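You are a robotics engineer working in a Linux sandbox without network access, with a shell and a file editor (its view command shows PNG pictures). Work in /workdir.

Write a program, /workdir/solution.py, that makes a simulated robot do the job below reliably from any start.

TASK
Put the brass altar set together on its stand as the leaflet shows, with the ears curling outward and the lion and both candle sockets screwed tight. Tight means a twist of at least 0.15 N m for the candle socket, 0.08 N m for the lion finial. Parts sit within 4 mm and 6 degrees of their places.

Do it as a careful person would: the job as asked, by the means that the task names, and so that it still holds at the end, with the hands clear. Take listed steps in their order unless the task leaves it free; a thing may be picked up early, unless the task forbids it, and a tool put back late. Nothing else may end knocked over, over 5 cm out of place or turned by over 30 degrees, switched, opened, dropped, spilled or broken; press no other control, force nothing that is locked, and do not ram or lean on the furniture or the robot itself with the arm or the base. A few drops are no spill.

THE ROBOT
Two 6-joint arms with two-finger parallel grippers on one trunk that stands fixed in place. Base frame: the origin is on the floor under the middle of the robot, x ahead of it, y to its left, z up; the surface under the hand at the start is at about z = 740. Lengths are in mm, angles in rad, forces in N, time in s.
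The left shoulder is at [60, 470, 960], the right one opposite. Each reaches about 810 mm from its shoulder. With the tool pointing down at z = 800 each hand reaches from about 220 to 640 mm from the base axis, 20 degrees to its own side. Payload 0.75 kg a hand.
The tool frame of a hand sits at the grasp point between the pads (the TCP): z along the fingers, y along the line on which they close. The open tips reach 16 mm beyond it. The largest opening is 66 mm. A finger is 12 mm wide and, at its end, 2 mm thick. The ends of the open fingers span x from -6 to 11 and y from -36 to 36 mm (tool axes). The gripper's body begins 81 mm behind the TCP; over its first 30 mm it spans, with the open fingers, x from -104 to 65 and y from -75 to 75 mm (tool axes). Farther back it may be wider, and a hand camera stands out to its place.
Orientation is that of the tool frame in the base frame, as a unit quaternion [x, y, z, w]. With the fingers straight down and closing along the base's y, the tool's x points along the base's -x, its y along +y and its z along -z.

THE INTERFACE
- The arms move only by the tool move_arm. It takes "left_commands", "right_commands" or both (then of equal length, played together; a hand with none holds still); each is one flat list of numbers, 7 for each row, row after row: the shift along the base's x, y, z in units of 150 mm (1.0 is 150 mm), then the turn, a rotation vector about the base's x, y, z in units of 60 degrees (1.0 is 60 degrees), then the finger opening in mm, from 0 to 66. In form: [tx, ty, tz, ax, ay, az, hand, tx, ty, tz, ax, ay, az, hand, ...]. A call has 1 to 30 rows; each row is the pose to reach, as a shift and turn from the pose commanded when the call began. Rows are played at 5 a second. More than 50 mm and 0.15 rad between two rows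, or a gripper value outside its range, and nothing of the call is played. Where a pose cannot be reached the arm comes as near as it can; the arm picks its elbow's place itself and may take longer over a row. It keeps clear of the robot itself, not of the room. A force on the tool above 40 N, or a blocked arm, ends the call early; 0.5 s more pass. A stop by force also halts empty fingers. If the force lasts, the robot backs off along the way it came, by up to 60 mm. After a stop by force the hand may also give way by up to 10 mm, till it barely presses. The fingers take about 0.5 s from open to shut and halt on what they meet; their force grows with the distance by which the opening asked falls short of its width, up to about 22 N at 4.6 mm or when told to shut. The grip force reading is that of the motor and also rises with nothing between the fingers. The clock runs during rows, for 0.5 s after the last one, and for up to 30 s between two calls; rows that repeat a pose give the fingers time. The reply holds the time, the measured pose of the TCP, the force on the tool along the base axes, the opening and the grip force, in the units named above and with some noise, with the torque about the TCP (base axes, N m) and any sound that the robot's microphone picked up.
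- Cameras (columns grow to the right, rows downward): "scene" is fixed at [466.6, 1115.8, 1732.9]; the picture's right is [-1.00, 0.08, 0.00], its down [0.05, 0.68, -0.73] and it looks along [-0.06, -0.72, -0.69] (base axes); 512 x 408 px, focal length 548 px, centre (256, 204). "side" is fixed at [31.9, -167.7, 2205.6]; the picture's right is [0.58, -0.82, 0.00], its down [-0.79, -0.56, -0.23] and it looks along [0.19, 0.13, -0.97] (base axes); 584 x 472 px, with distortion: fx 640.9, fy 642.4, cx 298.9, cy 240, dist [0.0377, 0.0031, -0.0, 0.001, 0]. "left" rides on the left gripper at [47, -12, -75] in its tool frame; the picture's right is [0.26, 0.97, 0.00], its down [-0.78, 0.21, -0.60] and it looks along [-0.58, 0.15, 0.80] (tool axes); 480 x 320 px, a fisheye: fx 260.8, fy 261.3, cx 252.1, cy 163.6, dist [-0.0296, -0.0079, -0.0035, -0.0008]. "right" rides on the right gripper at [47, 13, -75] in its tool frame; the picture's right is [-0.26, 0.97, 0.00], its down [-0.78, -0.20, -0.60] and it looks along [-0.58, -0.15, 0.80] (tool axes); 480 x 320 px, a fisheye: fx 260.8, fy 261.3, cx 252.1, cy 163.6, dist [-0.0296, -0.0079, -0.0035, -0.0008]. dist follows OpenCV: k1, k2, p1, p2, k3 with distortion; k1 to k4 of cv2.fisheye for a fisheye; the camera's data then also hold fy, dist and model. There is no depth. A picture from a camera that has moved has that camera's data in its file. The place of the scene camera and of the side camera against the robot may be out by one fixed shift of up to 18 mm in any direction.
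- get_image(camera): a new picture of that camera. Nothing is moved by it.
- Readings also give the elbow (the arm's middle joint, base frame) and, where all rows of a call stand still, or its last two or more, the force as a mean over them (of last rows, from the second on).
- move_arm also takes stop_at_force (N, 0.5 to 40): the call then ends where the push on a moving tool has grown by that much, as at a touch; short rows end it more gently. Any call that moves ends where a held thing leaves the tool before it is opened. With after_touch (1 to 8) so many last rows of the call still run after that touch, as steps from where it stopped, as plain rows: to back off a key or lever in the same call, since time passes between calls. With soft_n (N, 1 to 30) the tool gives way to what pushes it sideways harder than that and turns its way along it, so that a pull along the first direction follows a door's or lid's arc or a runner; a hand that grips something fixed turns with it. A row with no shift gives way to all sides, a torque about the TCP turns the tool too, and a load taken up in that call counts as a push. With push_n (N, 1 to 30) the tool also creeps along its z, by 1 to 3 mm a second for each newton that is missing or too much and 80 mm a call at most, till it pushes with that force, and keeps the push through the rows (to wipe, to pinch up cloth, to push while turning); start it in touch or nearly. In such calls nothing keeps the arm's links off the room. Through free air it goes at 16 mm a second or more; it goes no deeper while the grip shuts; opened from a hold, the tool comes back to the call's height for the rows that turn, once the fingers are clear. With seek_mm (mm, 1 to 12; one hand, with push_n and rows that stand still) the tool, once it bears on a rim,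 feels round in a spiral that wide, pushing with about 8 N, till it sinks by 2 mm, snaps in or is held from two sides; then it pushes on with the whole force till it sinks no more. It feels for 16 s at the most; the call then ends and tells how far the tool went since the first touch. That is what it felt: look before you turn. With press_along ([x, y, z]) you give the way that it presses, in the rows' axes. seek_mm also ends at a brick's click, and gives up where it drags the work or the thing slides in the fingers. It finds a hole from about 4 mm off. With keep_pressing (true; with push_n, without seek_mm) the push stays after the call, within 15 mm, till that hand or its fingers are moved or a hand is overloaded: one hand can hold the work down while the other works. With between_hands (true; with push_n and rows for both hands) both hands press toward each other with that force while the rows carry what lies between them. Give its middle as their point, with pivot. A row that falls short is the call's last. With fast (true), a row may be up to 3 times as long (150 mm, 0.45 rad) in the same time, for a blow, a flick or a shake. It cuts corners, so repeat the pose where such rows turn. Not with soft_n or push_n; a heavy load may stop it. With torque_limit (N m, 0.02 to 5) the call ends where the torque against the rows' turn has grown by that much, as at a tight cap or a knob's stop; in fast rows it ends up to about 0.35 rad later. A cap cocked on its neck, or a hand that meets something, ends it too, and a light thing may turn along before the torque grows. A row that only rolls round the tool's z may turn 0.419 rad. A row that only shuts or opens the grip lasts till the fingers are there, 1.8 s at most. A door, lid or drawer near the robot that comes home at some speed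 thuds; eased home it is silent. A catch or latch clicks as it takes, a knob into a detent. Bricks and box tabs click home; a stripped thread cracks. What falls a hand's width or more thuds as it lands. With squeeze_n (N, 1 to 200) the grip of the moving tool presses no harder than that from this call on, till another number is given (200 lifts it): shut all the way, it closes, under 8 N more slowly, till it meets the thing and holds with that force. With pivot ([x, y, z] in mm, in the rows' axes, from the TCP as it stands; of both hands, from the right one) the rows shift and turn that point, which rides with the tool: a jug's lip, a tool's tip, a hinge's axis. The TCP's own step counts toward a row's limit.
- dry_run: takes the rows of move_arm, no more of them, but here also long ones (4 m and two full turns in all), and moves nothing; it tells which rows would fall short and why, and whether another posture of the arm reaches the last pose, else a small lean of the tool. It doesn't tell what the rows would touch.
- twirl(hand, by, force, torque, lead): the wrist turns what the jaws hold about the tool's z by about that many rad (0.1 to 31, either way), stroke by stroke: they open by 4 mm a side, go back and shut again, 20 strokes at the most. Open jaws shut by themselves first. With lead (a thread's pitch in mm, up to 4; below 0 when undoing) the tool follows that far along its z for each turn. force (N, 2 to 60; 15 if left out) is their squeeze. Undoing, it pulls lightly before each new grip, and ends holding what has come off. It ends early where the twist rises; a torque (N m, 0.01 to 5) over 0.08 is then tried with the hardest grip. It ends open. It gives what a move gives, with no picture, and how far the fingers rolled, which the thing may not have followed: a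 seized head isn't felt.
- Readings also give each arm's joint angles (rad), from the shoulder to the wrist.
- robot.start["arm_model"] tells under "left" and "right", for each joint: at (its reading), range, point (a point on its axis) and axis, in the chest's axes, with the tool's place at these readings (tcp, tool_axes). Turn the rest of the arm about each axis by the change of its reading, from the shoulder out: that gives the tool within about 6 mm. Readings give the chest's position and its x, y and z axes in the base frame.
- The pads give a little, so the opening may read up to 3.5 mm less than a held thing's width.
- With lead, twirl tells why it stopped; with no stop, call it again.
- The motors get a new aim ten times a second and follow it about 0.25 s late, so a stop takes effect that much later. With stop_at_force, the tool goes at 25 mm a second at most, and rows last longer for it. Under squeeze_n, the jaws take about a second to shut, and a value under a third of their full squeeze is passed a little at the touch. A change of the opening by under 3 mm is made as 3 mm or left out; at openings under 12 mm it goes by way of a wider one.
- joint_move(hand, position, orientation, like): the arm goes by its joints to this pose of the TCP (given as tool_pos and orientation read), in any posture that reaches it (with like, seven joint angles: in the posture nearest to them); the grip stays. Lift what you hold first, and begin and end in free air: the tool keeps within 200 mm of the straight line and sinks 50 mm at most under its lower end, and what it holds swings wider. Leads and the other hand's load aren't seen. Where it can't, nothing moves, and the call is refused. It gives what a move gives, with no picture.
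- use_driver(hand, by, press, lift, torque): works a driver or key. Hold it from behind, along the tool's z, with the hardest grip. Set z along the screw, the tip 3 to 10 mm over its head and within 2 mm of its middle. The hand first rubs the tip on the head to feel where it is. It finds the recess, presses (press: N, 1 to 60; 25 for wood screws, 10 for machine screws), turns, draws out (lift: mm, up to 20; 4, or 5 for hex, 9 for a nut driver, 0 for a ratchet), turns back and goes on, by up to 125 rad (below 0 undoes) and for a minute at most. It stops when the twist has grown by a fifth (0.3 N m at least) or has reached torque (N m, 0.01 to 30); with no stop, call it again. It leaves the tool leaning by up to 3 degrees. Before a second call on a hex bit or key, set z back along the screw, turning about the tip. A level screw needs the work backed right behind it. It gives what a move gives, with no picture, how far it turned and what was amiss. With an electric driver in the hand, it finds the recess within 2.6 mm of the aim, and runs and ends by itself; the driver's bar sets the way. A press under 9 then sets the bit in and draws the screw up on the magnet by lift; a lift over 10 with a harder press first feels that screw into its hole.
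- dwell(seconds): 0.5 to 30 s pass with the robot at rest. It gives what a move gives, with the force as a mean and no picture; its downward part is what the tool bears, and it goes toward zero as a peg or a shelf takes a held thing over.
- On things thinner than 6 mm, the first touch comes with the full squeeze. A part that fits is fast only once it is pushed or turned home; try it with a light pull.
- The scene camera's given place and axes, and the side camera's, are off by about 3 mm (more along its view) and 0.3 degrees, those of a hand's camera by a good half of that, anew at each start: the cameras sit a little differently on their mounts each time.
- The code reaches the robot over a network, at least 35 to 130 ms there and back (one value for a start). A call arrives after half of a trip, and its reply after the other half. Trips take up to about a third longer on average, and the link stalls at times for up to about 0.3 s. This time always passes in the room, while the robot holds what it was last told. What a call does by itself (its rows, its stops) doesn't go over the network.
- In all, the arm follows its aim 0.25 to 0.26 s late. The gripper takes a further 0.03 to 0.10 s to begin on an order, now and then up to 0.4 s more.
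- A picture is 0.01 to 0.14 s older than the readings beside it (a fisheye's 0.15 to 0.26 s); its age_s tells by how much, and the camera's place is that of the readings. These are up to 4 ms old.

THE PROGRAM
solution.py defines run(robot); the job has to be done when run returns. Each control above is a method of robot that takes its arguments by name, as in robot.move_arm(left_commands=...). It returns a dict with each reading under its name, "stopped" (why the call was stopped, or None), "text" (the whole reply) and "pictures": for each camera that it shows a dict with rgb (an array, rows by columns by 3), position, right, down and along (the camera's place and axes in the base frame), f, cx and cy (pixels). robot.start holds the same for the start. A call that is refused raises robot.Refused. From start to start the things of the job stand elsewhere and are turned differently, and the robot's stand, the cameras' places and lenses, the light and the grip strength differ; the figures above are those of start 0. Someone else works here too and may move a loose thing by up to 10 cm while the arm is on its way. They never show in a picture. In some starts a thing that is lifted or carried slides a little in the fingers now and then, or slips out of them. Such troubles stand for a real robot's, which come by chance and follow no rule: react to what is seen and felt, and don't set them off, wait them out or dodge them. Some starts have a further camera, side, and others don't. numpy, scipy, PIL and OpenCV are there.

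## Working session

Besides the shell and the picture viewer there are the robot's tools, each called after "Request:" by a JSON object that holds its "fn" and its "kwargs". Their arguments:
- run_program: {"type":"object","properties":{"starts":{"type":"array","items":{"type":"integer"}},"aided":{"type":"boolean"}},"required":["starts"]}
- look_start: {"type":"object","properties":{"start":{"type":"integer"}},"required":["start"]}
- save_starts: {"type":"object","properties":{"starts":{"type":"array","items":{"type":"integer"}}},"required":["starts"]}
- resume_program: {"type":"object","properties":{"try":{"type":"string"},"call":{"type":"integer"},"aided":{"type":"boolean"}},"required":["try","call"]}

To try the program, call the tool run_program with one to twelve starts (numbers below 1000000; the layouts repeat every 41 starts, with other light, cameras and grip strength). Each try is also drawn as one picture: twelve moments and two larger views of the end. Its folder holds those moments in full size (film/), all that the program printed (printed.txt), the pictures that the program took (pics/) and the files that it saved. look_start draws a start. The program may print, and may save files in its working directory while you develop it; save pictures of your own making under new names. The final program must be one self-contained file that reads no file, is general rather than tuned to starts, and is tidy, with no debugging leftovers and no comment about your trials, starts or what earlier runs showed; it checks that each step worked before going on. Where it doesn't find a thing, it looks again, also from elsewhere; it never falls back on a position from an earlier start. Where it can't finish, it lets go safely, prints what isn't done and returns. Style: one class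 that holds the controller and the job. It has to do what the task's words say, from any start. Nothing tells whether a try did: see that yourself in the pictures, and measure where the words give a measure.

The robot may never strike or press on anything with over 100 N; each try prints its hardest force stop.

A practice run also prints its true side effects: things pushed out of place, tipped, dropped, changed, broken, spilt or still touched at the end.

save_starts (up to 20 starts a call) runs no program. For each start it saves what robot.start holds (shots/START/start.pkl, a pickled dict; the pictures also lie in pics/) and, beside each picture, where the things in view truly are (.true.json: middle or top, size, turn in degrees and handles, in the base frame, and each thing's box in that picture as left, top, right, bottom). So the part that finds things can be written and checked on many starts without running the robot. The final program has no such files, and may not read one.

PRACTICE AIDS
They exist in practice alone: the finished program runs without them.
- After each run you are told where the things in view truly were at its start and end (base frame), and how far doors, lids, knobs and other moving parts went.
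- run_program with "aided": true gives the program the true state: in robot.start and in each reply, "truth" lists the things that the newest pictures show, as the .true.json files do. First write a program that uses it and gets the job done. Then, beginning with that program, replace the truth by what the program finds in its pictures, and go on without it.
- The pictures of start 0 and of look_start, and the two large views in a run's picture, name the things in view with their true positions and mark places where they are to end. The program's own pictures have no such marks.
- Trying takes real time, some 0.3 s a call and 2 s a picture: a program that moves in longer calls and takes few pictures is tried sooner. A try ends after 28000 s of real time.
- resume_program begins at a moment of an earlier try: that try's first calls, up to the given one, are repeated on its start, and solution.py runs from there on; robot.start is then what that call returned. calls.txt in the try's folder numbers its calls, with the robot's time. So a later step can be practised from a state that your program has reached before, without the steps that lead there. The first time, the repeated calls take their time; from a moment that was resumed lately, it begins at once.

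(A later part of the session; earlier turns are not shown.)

```bash
cd /workdir && cat dev/wrap.py dev/off.py dev/sh.py dev/x_views.py dev/plan1.py dev/util.py build.py; ls old old/dev runs
```

```text
import pickle, time, os, sys, traceback, copy
np.set_printoptions(precision=2, suppress=True, linewidth=200)
RESUME = None


def pack(reply):
    r = dict(reply)
    r['pictures'] = {c: {**p, 'rgb': cv2.imencode('.png', np.asarray(p['rgb']))[1]} for c, p in reply.get('pictures', {}).items()}
    return r


class Logged:
    def __init__(s, robot):
        s.robot, s.start, s.Refused, s.count, s.wall = robot, robot.start, robot.Refused, 0, 0.0
        s.f = open('log.pkl', 'wb'); s.truth = {}; s.clock = 0
        s.put('start', {}, robot.start)

    def put(s, name, k, r):
        pickle.dump(('call', s.count, name, k, pack(r)), s.f); s.f.flush()
        s.clock = r.get('clock', s.clock)
        if r.get('truth'): s.truth = r['truth']

    def __getattr__(s, name):
        def call(**k):
            t = time.time(); s.count += 1
            r = getattr(s.robot, name)(**k); s.wall += time.time() - t
            s.put(name, k, r)
            return r
        return call


class Dev(AltarJob):
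    def state(s):
        d = {k: v for k, v in vars(s).items() if k not in ('robot',)}
        forms = [t.form for t in s.things]
        for t in s.things: t.form = None
        b = pickle.dumps(d)
        for t, f in zip(s.things, forms): t.form = f
        return b

    def restore(s, b):
        vars(s).update(pickle.loads(b))
        for t in s.things: t.form = KINDS[t.kind]

    def mark(s, tag, *more):
        import zlib
        print(f'== {s.robot.count} t={s.robot.clock:.0f} cpu={time.process_time():.0f} {tag}', flush=True)
        open(f'state_{s.robot.count}.z', 'wb').write(zlib.compress(s.state(), 1))

    def say(s, *a):
        print(f'[{s.robot.count}]', *a, flush=True)

    def picture(s, arm):
        cam = super().picture(arm); cam.call = s.robot.count
        return cam

    def absorb(s, cam, *a, **k):
        before = [(None if t.lost else inverse(s.pose_camera(cam).T) @ s.where(t)) for t in s.things]
        out = super().absorb(cam, *a, **k)
        if hasattr(s.robot, 'f'):
            pickle.dump(('seen', getattr(cam, 'call', 0), cam.arm.hand, cam.T, [T for _, T in cam.bodies[:2]],
                         [(t.kind, b, inverse(cam.T) @ s.where(t), t.fit, t.holder is not None) for t, b in zip(s.things, before) if not t.lost]), s.robot.f)
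        return out


def run(robot):
    t0 = time.time()
    robot = Logged(robot)
    if RESUME:
        import zlib
        job = Dev.__new__(Dev); job.robot = robot; robot.count = RESUME[1]
        job.restore(zlib.decompress(open(f'/workdir/runs/{RESUME[0]}/state_{RESUME[1]}.z', 'rb').read()))
    else:
        job = Dev(robot)
    try:
        job.work()
    except Exception:
        print(traceback.format_exc()[-1500:])
    job.mark('end')
    print(f'wall {time.time() - t0:.0f} in calls {robot.wall:.0f}')
import sys; sys.path[:0]=['/workdir/build','/workdir/dev']
from prog import *
from util import save, grid, truth, start
import glob, zlib
exec(open('/workdir/dev/wrap.py').read().split('def run(')[0])
NAMES={'altar stand':'stand','candlestick foot':'foot','brass baluster':'baluster','wax catcher':'catcher','brass sleeve':'sleeve','altar candle':'candle','brass incense burner':'burner','burner ear':'ear','burner lid':'lid','candle socket':'socket','lion finial':'lion'}
def folder(tag): return sorted(glob.glob(f'/workdir/runs/{tag}*'),key=len)[0] if not os.path.isdir(f'/workdir/runs/{tag}') else f'/workdir/runs/{tag}'
def log(tag):
    calls={}; seen={}
    with open(folder(tag)+'/log.pkl','rb') as f:
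        while True:
            try: r=pickle.load(f)
            except Exception: break
            if r[0]=='call': calls[r[1]]=r[2:]
            else: seen[r[1]]=r[2:]
    return calls,seen
def unpack(r):
    r=dict(r); r['pictures']={c:{**p,'rgb':cv2.imdecode(p['rgb'],1)} for c,p in r['pictures'].items()}; return r
class Replay:
    Refused=RuntimeError
    def __init__(s,calls,count=0): s.calls=calls; s.count=count; s.start=unpack(calls[min(calls)][2]); s.clock=0
    def __getattr__(s,name):
        if name=='f': raise AttributeError
        def call(**k):
            s.count+=1; assert s.calls[s.count][0]==name,(s.count,name); return unpack(s.calls[s.count][2])
        return call
class Off(Dev):
    def mark(s,*a): pass
def state(tag,n):
    job=Off.__new__(Off); job.restore(zlib.decompress(open(f'{folder(tag)}/state_{n}.z','rb').read())); job.robot=Replay(log(tag)[0],n); return job
def surveyed(tag):
    job=Off(Replay(log(tag)[0])); return job,job.survey()
def compare(job,tr):
    st=job.things[0]; ts=[t for t in tr if t['name']=='altar stand'][0]
    d=np.array(ts['centre'])[:2]-st.T[:2,3]; out=f'shift {d.round(1)} dyaw {wrap(ts["yaw"]-yaw_of(st.T)/DEG,180):.2f} '
    for t in job.things[1:]:
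        if t.lost: out+=f' {t.kind}:LOST'; continue
        c=[x for x in tr if NAMES[x['name']]==t.kind]
        if not c: continue
        V=t.form.mesh.V; mid=carry(job.where(t),(V.min(0)+V.max(0))/2)
        e=min((np.array(x['centre'])[:2]-mid[:2]-d for x in c),key=length)
        out+=f' {t.kind[:3]}:{length(e):.1f}'
    return out
def overlay(p,bodies,s=2,colors=None):
    cam=read_camera(p); im=cv2.resize(np.array(p['rgb']),None,fx=s,fy=s,interpolation=cv2.INTER_CUBIC)
    e=visible_edges(cam,bodies,range(len(bodies)),2.5)
    if e is not None:
        for (u,v),b in zip(e.uv,e.body):
            cv2.circle(im,(int((u+.5)*s*4),int((v+.5)*s*4)),2 if s<3 else 4,(0,255,0) if b<2 else (255,0,255),-1,shift=2)
    return im
def shot(L,n,s=2,before=False,plain=False):
    calls,seen=L; p=list(unpack(calls[n][2])['pictures'].values())[0]
    if plain or n not in seen: im=cv2.resize(np.array(p['rgb']),None,fx=s,fy=s,interpolation=cv2.INTER_CUBIC)
    else:
        hand,T,F,th=seen[n]
        im=overlay(p,list(zip(FINGERS,F))+[(KINDS[k].mesh,b if before else a) for k,b,a,fit,held in th if b is not None or not before],s)
    cv2.putText(im,str(n),(5,18),0,.6,(255,255,0),2); return im
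def topview(job,s=4):
    h=(job.room<1).sum(2)*8; im=np.zeros(h.shape+(3,),np.uint8); im[...,1]=np.clip(job.bare,0,60)*1.5+30*(job.bare>0); im[...,0]=np.clip(h*0.7+60*(h>0),0,255)
    im=cv2.resize(im,None,fx=s,fy=s,interpolation=cv2.INTER_NEAREST)
    for t in job.things:
        if t.lost: continue
        P=carry(job.where(t),t.form.mesh.V); uv=((P[:,:2]-GRID[0,0])/8+.5)[:,::-1]*s
        cv2.polylines(im,[cv2.convexHull(uv.astype(np.int32))],True,(255,255,0),1)
    return np.ascontiguousarray(im[::-1,::-1])
PAL=np.array([(0,0,0),(255,220,0),(120,60,20),(255,0,0),(255,170,140),(60,60,60),(0,160,160),(0,0,255)])
def classes(cam): return np.clip(np.tensordot(cam.stuff/255,PAL,(0,0)),0,255).astype(np.uint8)
from off import *
L=log(sys.argv[1]); args=sys.argv[2:]; s=1; cols=4; kw={}
ns=[]
for a in args:
    if a.startswith('s='): s=float(a[2:])
    elif a.startswith('c='): cols=int(a[2:])
    elif a in('plain','before'): kw[a]=True
    elif '-' in a: lo,hi=map(int,a.split('-')); ns+=[n for n in L[0] if lo<=n<=hi and L[0][n][0]=='get_image']
    else: ns.append(int(a))
save('a.png',grid([shot(L,n,s,**kw) for n in ns],cols))
def work(s):
    s.study(s.survey()); s.mark('studied')
    for kind,pred in (('lion',lambda h:0.5<h.cost<1.3),('ear',lambda h:h.width==12 and h.cost<1.0),('lid',lambda h:h.width>50),('candle',lambda h:True),('socket',lambda h:True)):
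        best=None
        for t in s.all_of(kind):
            for arm in s.arms:
                c=s.pick_costs(arm,t)[0].min(1)+np.array([h.cost+(0 if pred(h) else 50) for h in t.form.holds])
                if best is None or c.min()<best[0]: best=(c.min(),t,arm,c.argmin())
        c,t,arm,h=best; print(kind,c,arm.hand,h)
        if c>60: continue
        s.pick(arm,t,h); other=s.other(arm); q0=arm.q.copy(); T0=s.tool(arm); s.mark('held '+kind)
        places=at(380,0,930,np.arange(24)*15*DEG)@inverse(t.T)
        st=s.strain(arm,places); used=[]
        for rep in range(2 if kind in('lion','ear') else 1):
            k=(st+(0 if rep==0 else 3*np.cos((np.arange(24)-k)*15*DEG))).argmin()
            s.park(other); s.travel(arm,s.joints(arm,places[k])); s.look(arm)
            W=s.where(t); V=t.form.mesh.V; pts=carry(W,[(0,0,0),(0,0,V[:,2].max()),t.form.mesh.middle+(0,0,0.)])
            for v in range(4 if kind in('lion','ear') else 3):
                def taste(d):
                    l=d@W[:3,:3]; c=1.5*abs(l[:,2])+sum(3*np.exp(-(1-l@u)/0.12) for u in used)
                    return c+(2*(1-abs(l[:,1])) if kind=='ear' and v<2 else 0)
                q=s.viewpoint(other,pts,taste,120)
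                if q is None: continue
                s.travel(other,q,66); cam=s.look(other); used.append(unit(pts.mean(0)-cam.T[:3,3])@W[:3,:3]); s.say('view',kind,used[-1],length(pts.mean(0)-cam.T[:3,3]).round(),t.fit)
        s.mark('viewed '+kind); s.park(other); s.travel(arm,q0)
        for g in (0,):
            s.line(arm,raised(T0,-36),6.0)
        W=s.where(t); s.fingers(arm,opening_for(arm.hold.width)); arm.held=None; s.put(t,W,spread(2,2)); s.line(arm,raised(s.tool(arm),35,35)); s.look(arm)
    for arm in s.arms:
        s.park(s.other(arm)); s.travel(arm,s.joints(arm,at(400,250*(1 if arm.hand=='left' else -1),930)@pose(turn=(0,.4,0))@DOWN))
        for g in (66,54,40,26,14,0):
            s.fingers(arm,g,5); s.look(arm)
Dev.work=work
"""Plans all steps on layouts from the truth (no motion)."""
from off import *
def layout(n):
    class R: start=start(n)
    job=Off(R); tr=truth(n); job.robot=Replay({0:(0,0,pack(start(n)))})
    for x in tr:
        t=next(t for t in job.all_of(NAMES[x['name']]) if t.lost); V=t.form.mesh.V; mid=(V.min(0)+V.max(0))/2
        T=at(*x['centre'][:2],TABLE_Z+5*(t.kind in('ear','candle')),x['yaw']*DEG)@at(-mid[0],-mid[1])
        job.put(t,T,spread(1,1))
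    c=[t.T[:3,3] for t in job.all_of('candle')]; e=job.all_of('ear')[0]
    job.put(job.all_of('rack')[0],at(*np.mean(c,0)[:2],TABLE_Z,yaw_of(e.T)),spread(1,1))
    st=job.things[0].T; cells=GRID[::2,::2]; X,Y=cells[...,0],cells[...,1]
    near=min(t.T[0,3] for t in job.things if not t.lost)-45
    far=max([near+440]+[t.T[0,3]+t.form.footing+8 for t in job.things if not t.lost and -420<t.T[1,3]<100 and t.kind not in('stand','rack')])
    taken=(X>far)&(Y>-400)&(Y<70); table=(X>near)&(X<near+700)&(Y>-600)&(Y<680)
    job.room=ndimage.distance_transform_edt(~np.repeat(taken[...,None],42,2),8).astype(np.float32); job.bare=ndimage.distance_transform_edt(table&~taken,8)
    for t in job.things:
        if t.lost:
            P=job.spare_places(t,50); P=P[length(P[:,:3,3]-st[:3,3]).argsort()[8]]
            if t.kind=='lion': P=P@t.form.rests[1]
            job.put(t,P,spread(1,1))
    return job
def simulate(job):
    out=''; tries=0
    while not all(s.done for s in job.seats):
        kind=next(s.kind for s in job.seats if not s.done); seats=[s for s in job.seats if s.kind==kind and not s.done]
        leg=job.next_leg(seats); t=leg.thing; h=t.form.holds[leg.hold]
        pitch=lean_of(h.T@DOWN)/DEG*np.sign(-h.T[2,0]+1e-9)
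        if leg.cost>2 or leg.seat.base is None: out+=f' {kind[:3]}{"*"*(leg.seat.base is None)}:{leg.arm.hand[0]}{pitch:.0f}/w{h.width:.0f}={leg.cost:.1f}'
        tries+=1
        seat=leg.seat if leg.cost<np.inf and tries<4 else seats[0]
        t.T=job.goal(seat)
        if seat.base is not None: t.seat,seat.thing,seat.done=seat,t,True; tries=0
    return out
if __name__=='__main__':
  for n in map(int,sys.argv[1:]):
    t=time.time(); print(n,simulate(layout(n)),f'{time.time()-t:.0f}s',flush=True)
import pickle, json, glob, os, numpy as np, cv2
def start(n): return pickle.load(open(f'/workdir/shots/{n}/start.pkl','rb'))
def truth(n):
    out=[]
    for f in sorted(glob.glob(f'/workdir/shots/{n}/pics/*.true.json')):
        for t in json.load(open(f))['things']:
            if not any(t['name']==o['name'] and t['centre']==o['centre'] for o in out): out.append(t)
    return out
def save(name,rgb,s=1):
    if s!=1: rgb=cv2.resize(rgb,None,fx=s,fy=s,interpolation=cv2.INTER_CUBIC)
    cv2.imwrite('/workdir/v/'+name,rgb[...,::-1])
def runlog(tag):
    d=sorted(glob.glob(f'/workdir/runs/{tag}*'))[-1]; return pickle.load(open(d+'/log.pkl','rb'))
def pics(L):
    out=[]; last=L[0]
    for r in L[1:]:
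        if 'left_tool_pos' in r: last=r
        for c,p in r.get('pictures',{}).items(): out.append((c,p,last,r))
    return out
def grid(ims,n):
    ims=list(ims)
    while len(ims)%n: ims.append(ims[0]*0)
    return np.vstack([np.hstack(ims[i:i+n]) for i in range(0,len(ims),n)])
"""build.py [final]: concatenates src into build/prog.py and solution.py (with the dev wrapper unless 'final')."""
import glob, re, sys, os
parts=[re.sub(r'^from [a-z]_\w+ import \*\n','',open(f).read(),flags=re.M).strip('\n') for f in sorted(glob.glob('/workdir/src/[a-z]_*.py'))]
text=parts[0]
for p in parts[1:]:
    text+=('\n\n' if p.startswith('    ') else '\n\n\n')+p
text+='\n'
os.makedirs('/workdir/build',exist_ok=True)
open('/workdir/build/prog.py','w').write(text)
if 'final' in sys.argv:
    text=''.join(l for l in text.splitlines(True) if not l.rstrip().endswith('# dev'))
    open('/workdir/solution.py','w').write(text)
else:
    extra=open('/workdir/dev/wrap.py').read()
    for a in sys.argv[1:]: extra+='\n'+(open(a).read() if os.path.exists(a) else a)+'\n'
    open('/workdir/solution.py','w').write(text+'\n\n'+extra)
print(len(text.splitlines()),'lines')
old:
dev
src1

old/dev:
an1.py
an2.py
an3.py
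an4.py
an5.py
an6.py
ba.py
ba2.pkl
base.py
cal.pkl
cal2.py
calp.pkl
col.py
cv.py
draw.py
fit1.py
fit2.py
fit3.py
geo.py
kin.py
par.pkl
shapes.py

runs:
004_start1
005_start0
006_start0
007_start0
008_start0
009_start12
009_start3
009_start5
009_start8
010_start3
010_start5
011_start1
011_start17
011_start2
011_start6
012_start12
012_start19
```

```bash
cd /workdir && export OMP_NUM_THREADS=1 && python build.py dev/x_views.py && python -c "import ast;ast.parse(open('solution.py').read())"
```

```text
1432 lines
```

Request:
{"fn": "run_program", "kwargs": {"starts": [12,19,2], "aided": true}}

```text
start 12: the program ran to its end; ended at 229 s after 88 calls; force stops 2, the hardest at 48 N; side effects: lu ear0 is still touched; picture: runs/013_start12/film.png
truly, at the start (base frame, mm): altar stand middle [417.0, 99.0, 755.0], turned -90.0 degrees; candlestick foot middle [287.0, 523.0, 822.0], turned -54.0 degrees; brass baluster middle [426.0, 590.0, 763.0], turned -10.0 degrees; wax catcher middle [430.0, 377.0, 753.0], turned -128.0 degrees; brass sleeve middle [453.0, 510.0, 760.0], turned 143.0 degrees; altar candle middle [275.0, -111.0, 781.0], turned -89.0 degrees; candlestick foot middle [484.0, -191.0, 822.0], turned 3.0 degrees; brass baluster middle [465.0, -278.0, 763.0], turned -18.0 degrees; wax catcher middle [329.0, -422.0, 753.0], turned -137.0 degrees; brass sleeve middle [279.0, 326.0, 760.0], turned -47.0 degrees; altar candle middle [278.0, -271.0, 781.0], turned -89.0 degrees; brass incense burner middle [598.0, 382.0, 791.0], turned 141.0 degrees; burner ear middle [276.0, -170.0, 787.0], turned -89.0 degrees; burner ear middle [277.0, -226.0, 787.0], turned -89.0 degrees; burner lid middle [379.0, -153.0, 761.0], turned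 -84.0 degrees; candle socket middle [270.0, 223.0, 756.0], turned 35.0 degrees
truly, at the end (base frame, mm): altar stand middle [417.0, 99.0, 755.0], turned -90.0 degrees; candlestick foot middle [287.0, 523.0, 822.0], turned -54.0 degrees; brass baluster middle [426.0, 590.0, 763.0], turned -10.0 degrees; wax catcher middle [430.0, 377.0, 753.0], turned -128.0 degrees; brass sleeve middle [453.0, 510.0, 760.0], turned 143.0 degrees; altar candle middle [275.0, -109.0, 781.0], turned -88.0 degrees; candlestick foot middle [484.0, -191.0, 822.0], turned 3.0 degrees; brass baluster middle [465.0, -278.0, 763.0], turned -18.0 degrees; wax catcher middle [329.0, -422.0, 753.0], turned -137.0 degrees; brass sleeve middle [279.0, 326.0, 760.0], turned -47.0 degrees; altar candle middle [282.0, -269.0, 785.0], turned -88.0 degrees; brass incense burner middle [598.0, 382.0, 791.0], turned 141.0 degrees; burner ear middle [277.0, -165.0, 790.0], turned -88.0 degrees; burner ear middle [280.0, -226.0, 790.0], turned -88.0 degrees; burner lid middle [379.0, -153.0, 761.0], turned -84.0 degrees; candle socket middle [270.0, 223.0, 756.0], turned 35.0 degrees
stand True
== 38 t=61 cpu=22 studied
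lion 0.8589238359632348 left 42
[38] travel spare -0.267071326211493
[39] travel spare -0.16915046377475917
[42] pick 35 fit 0.7555182072829131 off [ 2.73 -0.54 -0.69 -4.79 -3.    1.43]
[45] pick 0 fit 0.6074439356580956 off [ 0.15  0.51 -0.45 -0.3  -0.73  0.18]
[48] gap 28.1 of 27.6 force 32.9 moved [ 0.02 -0.03  0.26 -0.17 -0.25  0.17]
[50] held fit 0.6026057791537669 in hand [ 0.01 -0.95  1.66  0.08 -0.4  -1.39] gap 28.1
== 50 t=106 cpu=23 held lion
[56] view lion [ 0.47  0.88 -0.1 ] 182.0 0.5129067011419952
[59] view lion [-0.4   0.91 -0.05] 179.0 0.48427200667501036
[61] view lion [-0.02  0.59 -0.81] 183.0 0.7533237685318029
[63] view lion [-0.84  0.54 -0.09] 252.0 0.4557898631150574
[63] travel spare -0.4725699901059244
[71] view lion [ 0.99 -0.08 -0.07] 231.0 0.536
== 71 t=178 cpu=25 viewed lion
[71] travel spare -0.011157446716751451
[72] travel spare -0.31266058217781634
ear 0.62388790497292 right 64
[80] travel spare -0.21967981621244803
[82] pick 35 fit 0.8356321839080461 off [-0.18 -0.84 -0.65  2.77 -2.95 -1.21]
[85] pick 0 fit 0.11671056482294412 off [ -0.88  -1.43   0.02  -3.86  -2.09 -36.53]
[88] gap 17.6 of 12 force 32.7 moved [-0.22  0.05  0.24 -0.49  2.14 -1.01]
Traceback (most recent call last):
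  File "solution.py", line 1510, in run
    job.work()
    ~~~~~~~~^^
  File "solution.py", line 1526, in work
    s.pick(arm,t,h); other=s.other(arm); q0=arm.q.copy(); T0=s.tool(arm); s.mark('held '+kind)
    ~~~~~~^^^^^^^^^
  File "solution.py", line 1342, in pick
    raise RuntimeError(f"the fingers missed the {thing.kind}")
RuntimeError: the fingers missed the ear

== 88 t=229 cpu=27 end
wall 231 in calls 194

start 19: the program ran to its end; ended at 393 s after 153 calls; force stops 0; side effects: none; picture: runs/013_start19/film.png
truly, at the start (base frame, mm): altar stand middle [415.0, 50.0, 755.0], turned -90.0 degrees; candlestick foot middle [588.0, 35.0, 822.0], turned -6.0 degrees; brass baluster middle [244.0, 511.0, 763.0], turned 40.0 degrees; wax catcher middle [266.0, 247.0, 753.0], turned -87.0 degrees; brass sleeve middle [342.0, 394.0, 760.0], turned 4.0 degrees; altar candle middle [227.0, -97.0, 781.0], turned -84.0 degrees; candlestick foot middle [562.0, -184.0, 822.0], turned 34.0 degrees; brass baluster middle [445.0, -203.0, 763.0], turned 152.0 degrees; wax catcher middle [325.0, -368.0, 753.0], turned 56.0 degrees; brass sleeve middle [317.0, -89.0, 760.0], turned -97.0 degrees; altar candle middle [244.0, -256.0, 781.0], turned -84.0 degrees; brass incense burner middle [562.0, 279.0, 791.0], turned -70.0 degrees; burner ear middle [233.0, -156.0, 787.0], turned -84.0 degrees; burner ear middle [239.0, -212.0, 787.0], turned -84.0 degrees; burner lid middle [471.0, -411.0, 761.0], turned 87.0 degrees; candle socket middle [295.0, 354.0, 756.0], turned 174.0 degrees
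truly, at the end (base frame, mm): altar stand middle [415.0, 50.0, 755.0], turned -90.0 degrees; candlestick foot middle [588.0, 35.0, 822.0], turned -6.0 degrees; brass baluster middle [244.0, 511.0, 763.0], turned 40.0 degrees; wax catcher middle [266.0, 247.0, 753.0], turned -87.0 degrees; brass sleeve middle [342.0, 394.0, 760.0], turned 4.0 degrees; altar candle middle [318.0, -9.0, 812.0], turned -9.0 degrees; candlestick foot middle [562.0, -184.0, 822.0], turned 34.0 degrees; brass baluster middle [445.0, -203.0, 763.0], turned 152.0 degrees; wax catcher middle [325.0, -368.0, 753.0], turned 56.0 degrees; brass sleeve middle [317.0, -89.0, 760.0], turned -97.0 degrees; altar candle middle [478.0, -2.0, 812.0], turned 8.0 degrees; brass incense burner middle [562.0, 279.0, 791.0], turned -70.0 degrees; burner ear middle [226.0, -118.0, 744.0], turned 45.0 degrees; burner ear middle [434.0, -4.0, 818.0], turned 3.0 degrees; burner lid middle [471.0, -411.0, 761.0], turned 86.0 degrees; candle socket middle [295.0, 354.0, 756.0], turned 174.0 degrees
119203238
[63] view lion [ 0.55  0.25 -0.8 ] 199.0 0.7778546712802769
[69] view lion [ 0.93 -0.36 -0.11] 241.0 0.46461251167133505
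== 69 t=171 cpu=25 viewed lion
ear 0.6306651296623745 right 64
[76] travel spare -0.22914912763701878
[79] pick 35 fit 0.8451612903225806 off [-0.4  -1.46 -0.01  0.41 -1.78 -1.7 ]
[82] pick 0 fit 0.569747899159664 off [ 0.21  0.21  1.38  2.65 -4.96  1.23]
[85] gap 14.6 of 12 force 30.0 moved [-0.27 -0.37 -0.41 -1.15  3.36 -1.48]
[87] held fit 0.10615095353209779 in hand [-1.47 -0.4  -0.44  0.26 -1.95 -1.  ] gap 14.6
== 87 t=218 cpu=26 held ear
[87] travel spare -0.39250833630038073
[94] view ear [-0.12 -0.99 -0.08] 281.0 0.2068449197860963
[97] view ear [ 0.73 -0.66 -0.16] 275.0 0.37015250544662304
[99] view ear [ 1.   -0.09 -0.01] 240.0 0.12948575656677766
[99] travel spare -25.368161306409093
[104] view ear [-0.71 -0.7  -0.04] 243.0 0.20019607843137255
[104] travel spare -0.16241827578215862
[105] travel spare -0.5699550544235166
[107] travel spare -1.5380467224962082
[110] view ear [ 0.78  0.35 -0.52] 230.0 None
== 110 t=283 cpu=29 viewed ear
[112] travel spare -0.4285459184459057
lid 0.056536094743286885 right 3
[120] pick 35 fit 0.9272919978802331 off [ 0.26 -0.18 -0.07  0.45 -1.89 -1.29]
[123] pick 0 fit 0.794016806722689 off [ 0.12  0.24 -0.68 -0.04 -0.21 -0.48]
[124] gap 56.2 of 56 force 29.9 moved [ 0.31 -0.25  0.17 -1.19 -1.09 -0.37]
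[126] held fit 0.7927797001153405 in hand [ 0.28 -0.45 -0.76 -0.69  0.33 -0.66] gap 56.2
== 126 t=321 cpu=30 held lid
[129] travel spare -0.015798622346878233
[131] view lid [ 0.69  0.71 -0.09] 220.0 0.4233455882352941
[131] travel spare -25.936775943011963
[135] view lid [-0.99  0.05 -0.09] 252.0 0.48117647058823526
[138] view lid [-0.55  0.84 -0.04] 238.0 0.47878255779923923
== 138 t=360 cpu=31 viewed lid
candle 0.012142575868119065 right 6
[147] pick 35 fit 0.0 off [-0.37  0.55  0.08  3.3   0.05  2.91]
[150] pick 0 fit 0.0 off [-0.18  0.02 -0.36  0.34  1.03  0.96]
[153] gap 0.0 of 16 force 23.5 moved [-0.09  0.15  0.01  0.78  0.43 -0.  ]
Traceback (most recent call last):
  File "solution.py", line 1510, in run
    job.work()
    ~~~~~~~~^^
  File "solution.py", line 1526, in work
    s.pick(arm,t,h); other=s.other(arm); q0=arm.q.copy(); T0=s.tool(arm); s.mark('held '+kind)
    ~~~~~~^^^^^^^^^
  File "solution.py", line 1342, in pick
    raise RuntimeError(f"the fingers missed the {thing.kind}")
RuntimeError: the fingers missed the candle

== 153 t=393 cpu=32 end
wall 431 in calls 390

start 2: the program ran to its end; ended at 216 s after 85 calls; force stops 0; side effects: lu ear0 is still touched; picture: runs/013_start2/film.png
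truly, at the start (base frame, mm): altar stand middle [406.0, 88.0, 755.0], turned -89.0 degrees; candlestick foot middle [566.0, 314.0, 822.0], turned 172.0 degrees; brass baluster middle [358.0, 430.0, 763.0], turned -96.0 degrees; wax catcher middle [259.0, 292.0, 753.0], turned -81.0 degrees; brass sleeve middle [271.0, 469.0, 760.0], turned -118.0 degrees; altar candle middle [251.0, -77.0, 781.0], turned -88.0 degrees; candlestick foot middle [535.0, 57.0, 822.0], turned 125.0 degrees; brass baluster middle [294.0, -357.0, 763.0], turned -96.0 degrees; wax catcher middle [447.0, -285.0, 753.0], turned 169.0 degrees; brass sleeve middle [305.0, 116.0, 760.0], turned 127.0 degrees; altar candle middle [256.0, -237.0, 781.0], turned -88.0 degrees; brass incense burner middle [506.0, 480.0, 791.0], turned -31.0 degrees; burner ear middle [253.0, -136.0, 787.0], turned -88.0 degrees; burner ear middle [254.0, -192.0, 787.0], turned -88.0 degrees; burner lid middle [377.0, -173.0, 761.0], turned 73.0 degrees; candle socket middle [227.0, 161.0, 756.0], turned 120.0 degrees
truly, at the end (base frame, mm): altar stand middle [406.0, 88.0, 755.0], turned -89.0 degrees; candlestick foot middle [566.0, 314.0, 822.0], turned 172.0 degrees; brass baluster middle [358.0, 430.0, 763.0], turned -96.0 degrees; wax catcher middle [259.0, 292.0, 753.0], turned -81.0 degrees; brass sleeve middle [271.0, 469.0, 760.0], turned -118.0 degrees; altar candle middle [251.0, -77.0, 781.0], turned -87.0 degrees; candlestick foot middle [535.0, 57.0, 822.0], turned 125.0 degrees; brass baluster middle [294.0, -357.0, 763.0], turned -96.0 degrees; wax catcher middle [447.0, -285.0, 753.0], turned 169.0 degrees; brass sleeve middle [305.0, 116.0, 760.0], turned 127.0 degrees; altar candle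 middle [261.0, -237.0, 783.0], turned -86.0 degrees; brass incense burner middle [506.0, 480.0, 791.0], turned -31.0 degrees; burner ear middle [255.0, -133.0, 790.0], turned -87.0 degrees; burner ear middle [258.0, -192.0, 789.0], turned -87.0 degrees; burner lid middle [377.0, -173.0, 761.0], turned 73.0 degrees; candle socket middle [227.0, 161.0, 756.0], turned 120.0 degrees
stand True
== 38 t=60 cpu=23 studied
lion 1.0454153637199617 left 32
[38] travel spare -0.02475208783093308
[41] pick 35 fit 0.8328377504848092 off [-0.41 -0.5   0.53  0.85 -6.83 -3.36]
[44] pick 0 fit 0.6093668040464595 off [ 1.21 -0.75 -0.42  1.63 -1.35  0.02]
[47] gap 28.2 of 27.6 force 33.2 moved [ 0.16  0.14  0.19  0.47 -0.48  0.35]
[49] held fit 0.6344992050874406 in hand [-0.6  -2.08  0.37  0.35  1.14 -1.32] gap 28.2
== 49 t=101 cpu=24 held lion
[53] travel spare -0.35990542714294804
[55] view lion [-0.14  0.99 -0.04] 172.0 0.5473333333333332
[58] view lion [ 0.69  0.72 -0.03] 232.0 0.5841784989858011
[61] view lion [-0.76  0.64 -0.14] 227.0 0.5963755199049315
[63] view lion [ 0.05  0.5  -0.86] 186.0 0.7686868686868688
[64] travel spare -2.468701283281618
[69] view lion [ 0.98 -0.16 -0.12] 216.0 0.4482891195693964
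== 69 t=170 cpu=26 viewed lion
[70] travel spare -2.6770327468250166
ear 0.6347060095768131 right 64
[76] travel spare -2.1850457068610325
[79] pick 35 fit 0.8818538324420676 off [-0.56 -0.94 -0.62  0.45 -3.02 -3.84]
[82] pick 0 fit 0.5733866362078812 off [-0.31  0.28  0.01  3.82 -5.02  0.83]
[85] gap 18.3 of 12 force 33.0 moved [-0.55 -0.15  0.08 -1.52  2.52 -0.89]
Traceback (most recent call last):
  File "solution.py", line 1510, in run
    job.work()
    ~~~~~~~~^^
  File "solution.py", line 1526, in work
    s.pick(arm,t,h); other=s.other(arm); q0=arm.q.copy(); T0=s.tool(arm); s.mark('held '+kind)
    ~~~~~~^^^^^^^^^
  File "solution.py", line 1342, in pick
    raise RuntimeError(f"the fingers missed the {thing.kind}")
RuntimeError: the fingers missed the ear

== 85 t=216 cpu=27 end
wall 220 in calls 183
```

```bash
cd /workdir/dev && export OMP_NUM_THREADS=1 && python sh.py 013_start19 76-110 s=1.3 c=3 && cp ../v/a.png ../v/b.png && python sh.py 013_start12 38-88 s=1.3 c=3; cat ../runs/013_start19/calls.txt | sed -n 76,120p | cut -c1-200
```

```text
76 193.0 s get_image
77 198.2 s move_arm
78 203.1 s move_arm
79 203.2 s get_image
80 206.0 s move_arm
81 207.4 s move_arm
82 207.6 s get_image
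83 209.1 s move_arm
84 210.3 s move_arm
85 216.4 s move_arm
86 218.4 s move_arm
87 218.5 s get_image
88 224.6 s move_arm
89 228.0 s move_arm
90 229.8 s joint_move
91 231.0 s move_arm
92 231.1 s get_image
93 236.5 s move_arm
94 236.7 s get_image
95 243.5 s move_arm
96 246.4 s move_arm
97 246.5 s get_image
98 249.9 s move_arm
99 250.0 s get_image
100 257.4 s move_arm
101 258.5 s move_arm
102 260.0 s joint_move
103 261.2 s move_arm
104 261.4 s get_image
105 268.4 s move_arm
106 272.7 s move_arm
107 272.8 s get_image
108 280.0 s move_arm
109 282.7 s move_arm
110 282.8 s get_image
111 289.8 s move_arm
112 292.4 s move_arm
113 299.4 s move_arm
114 302.8 s move_arm
115 305.4 s move_arm
116 306.8 s move_arm
117 308.9 s move_arm
118 309.0 s get_image
119 313.8 s move_arm
120 313.9 s get_image
```

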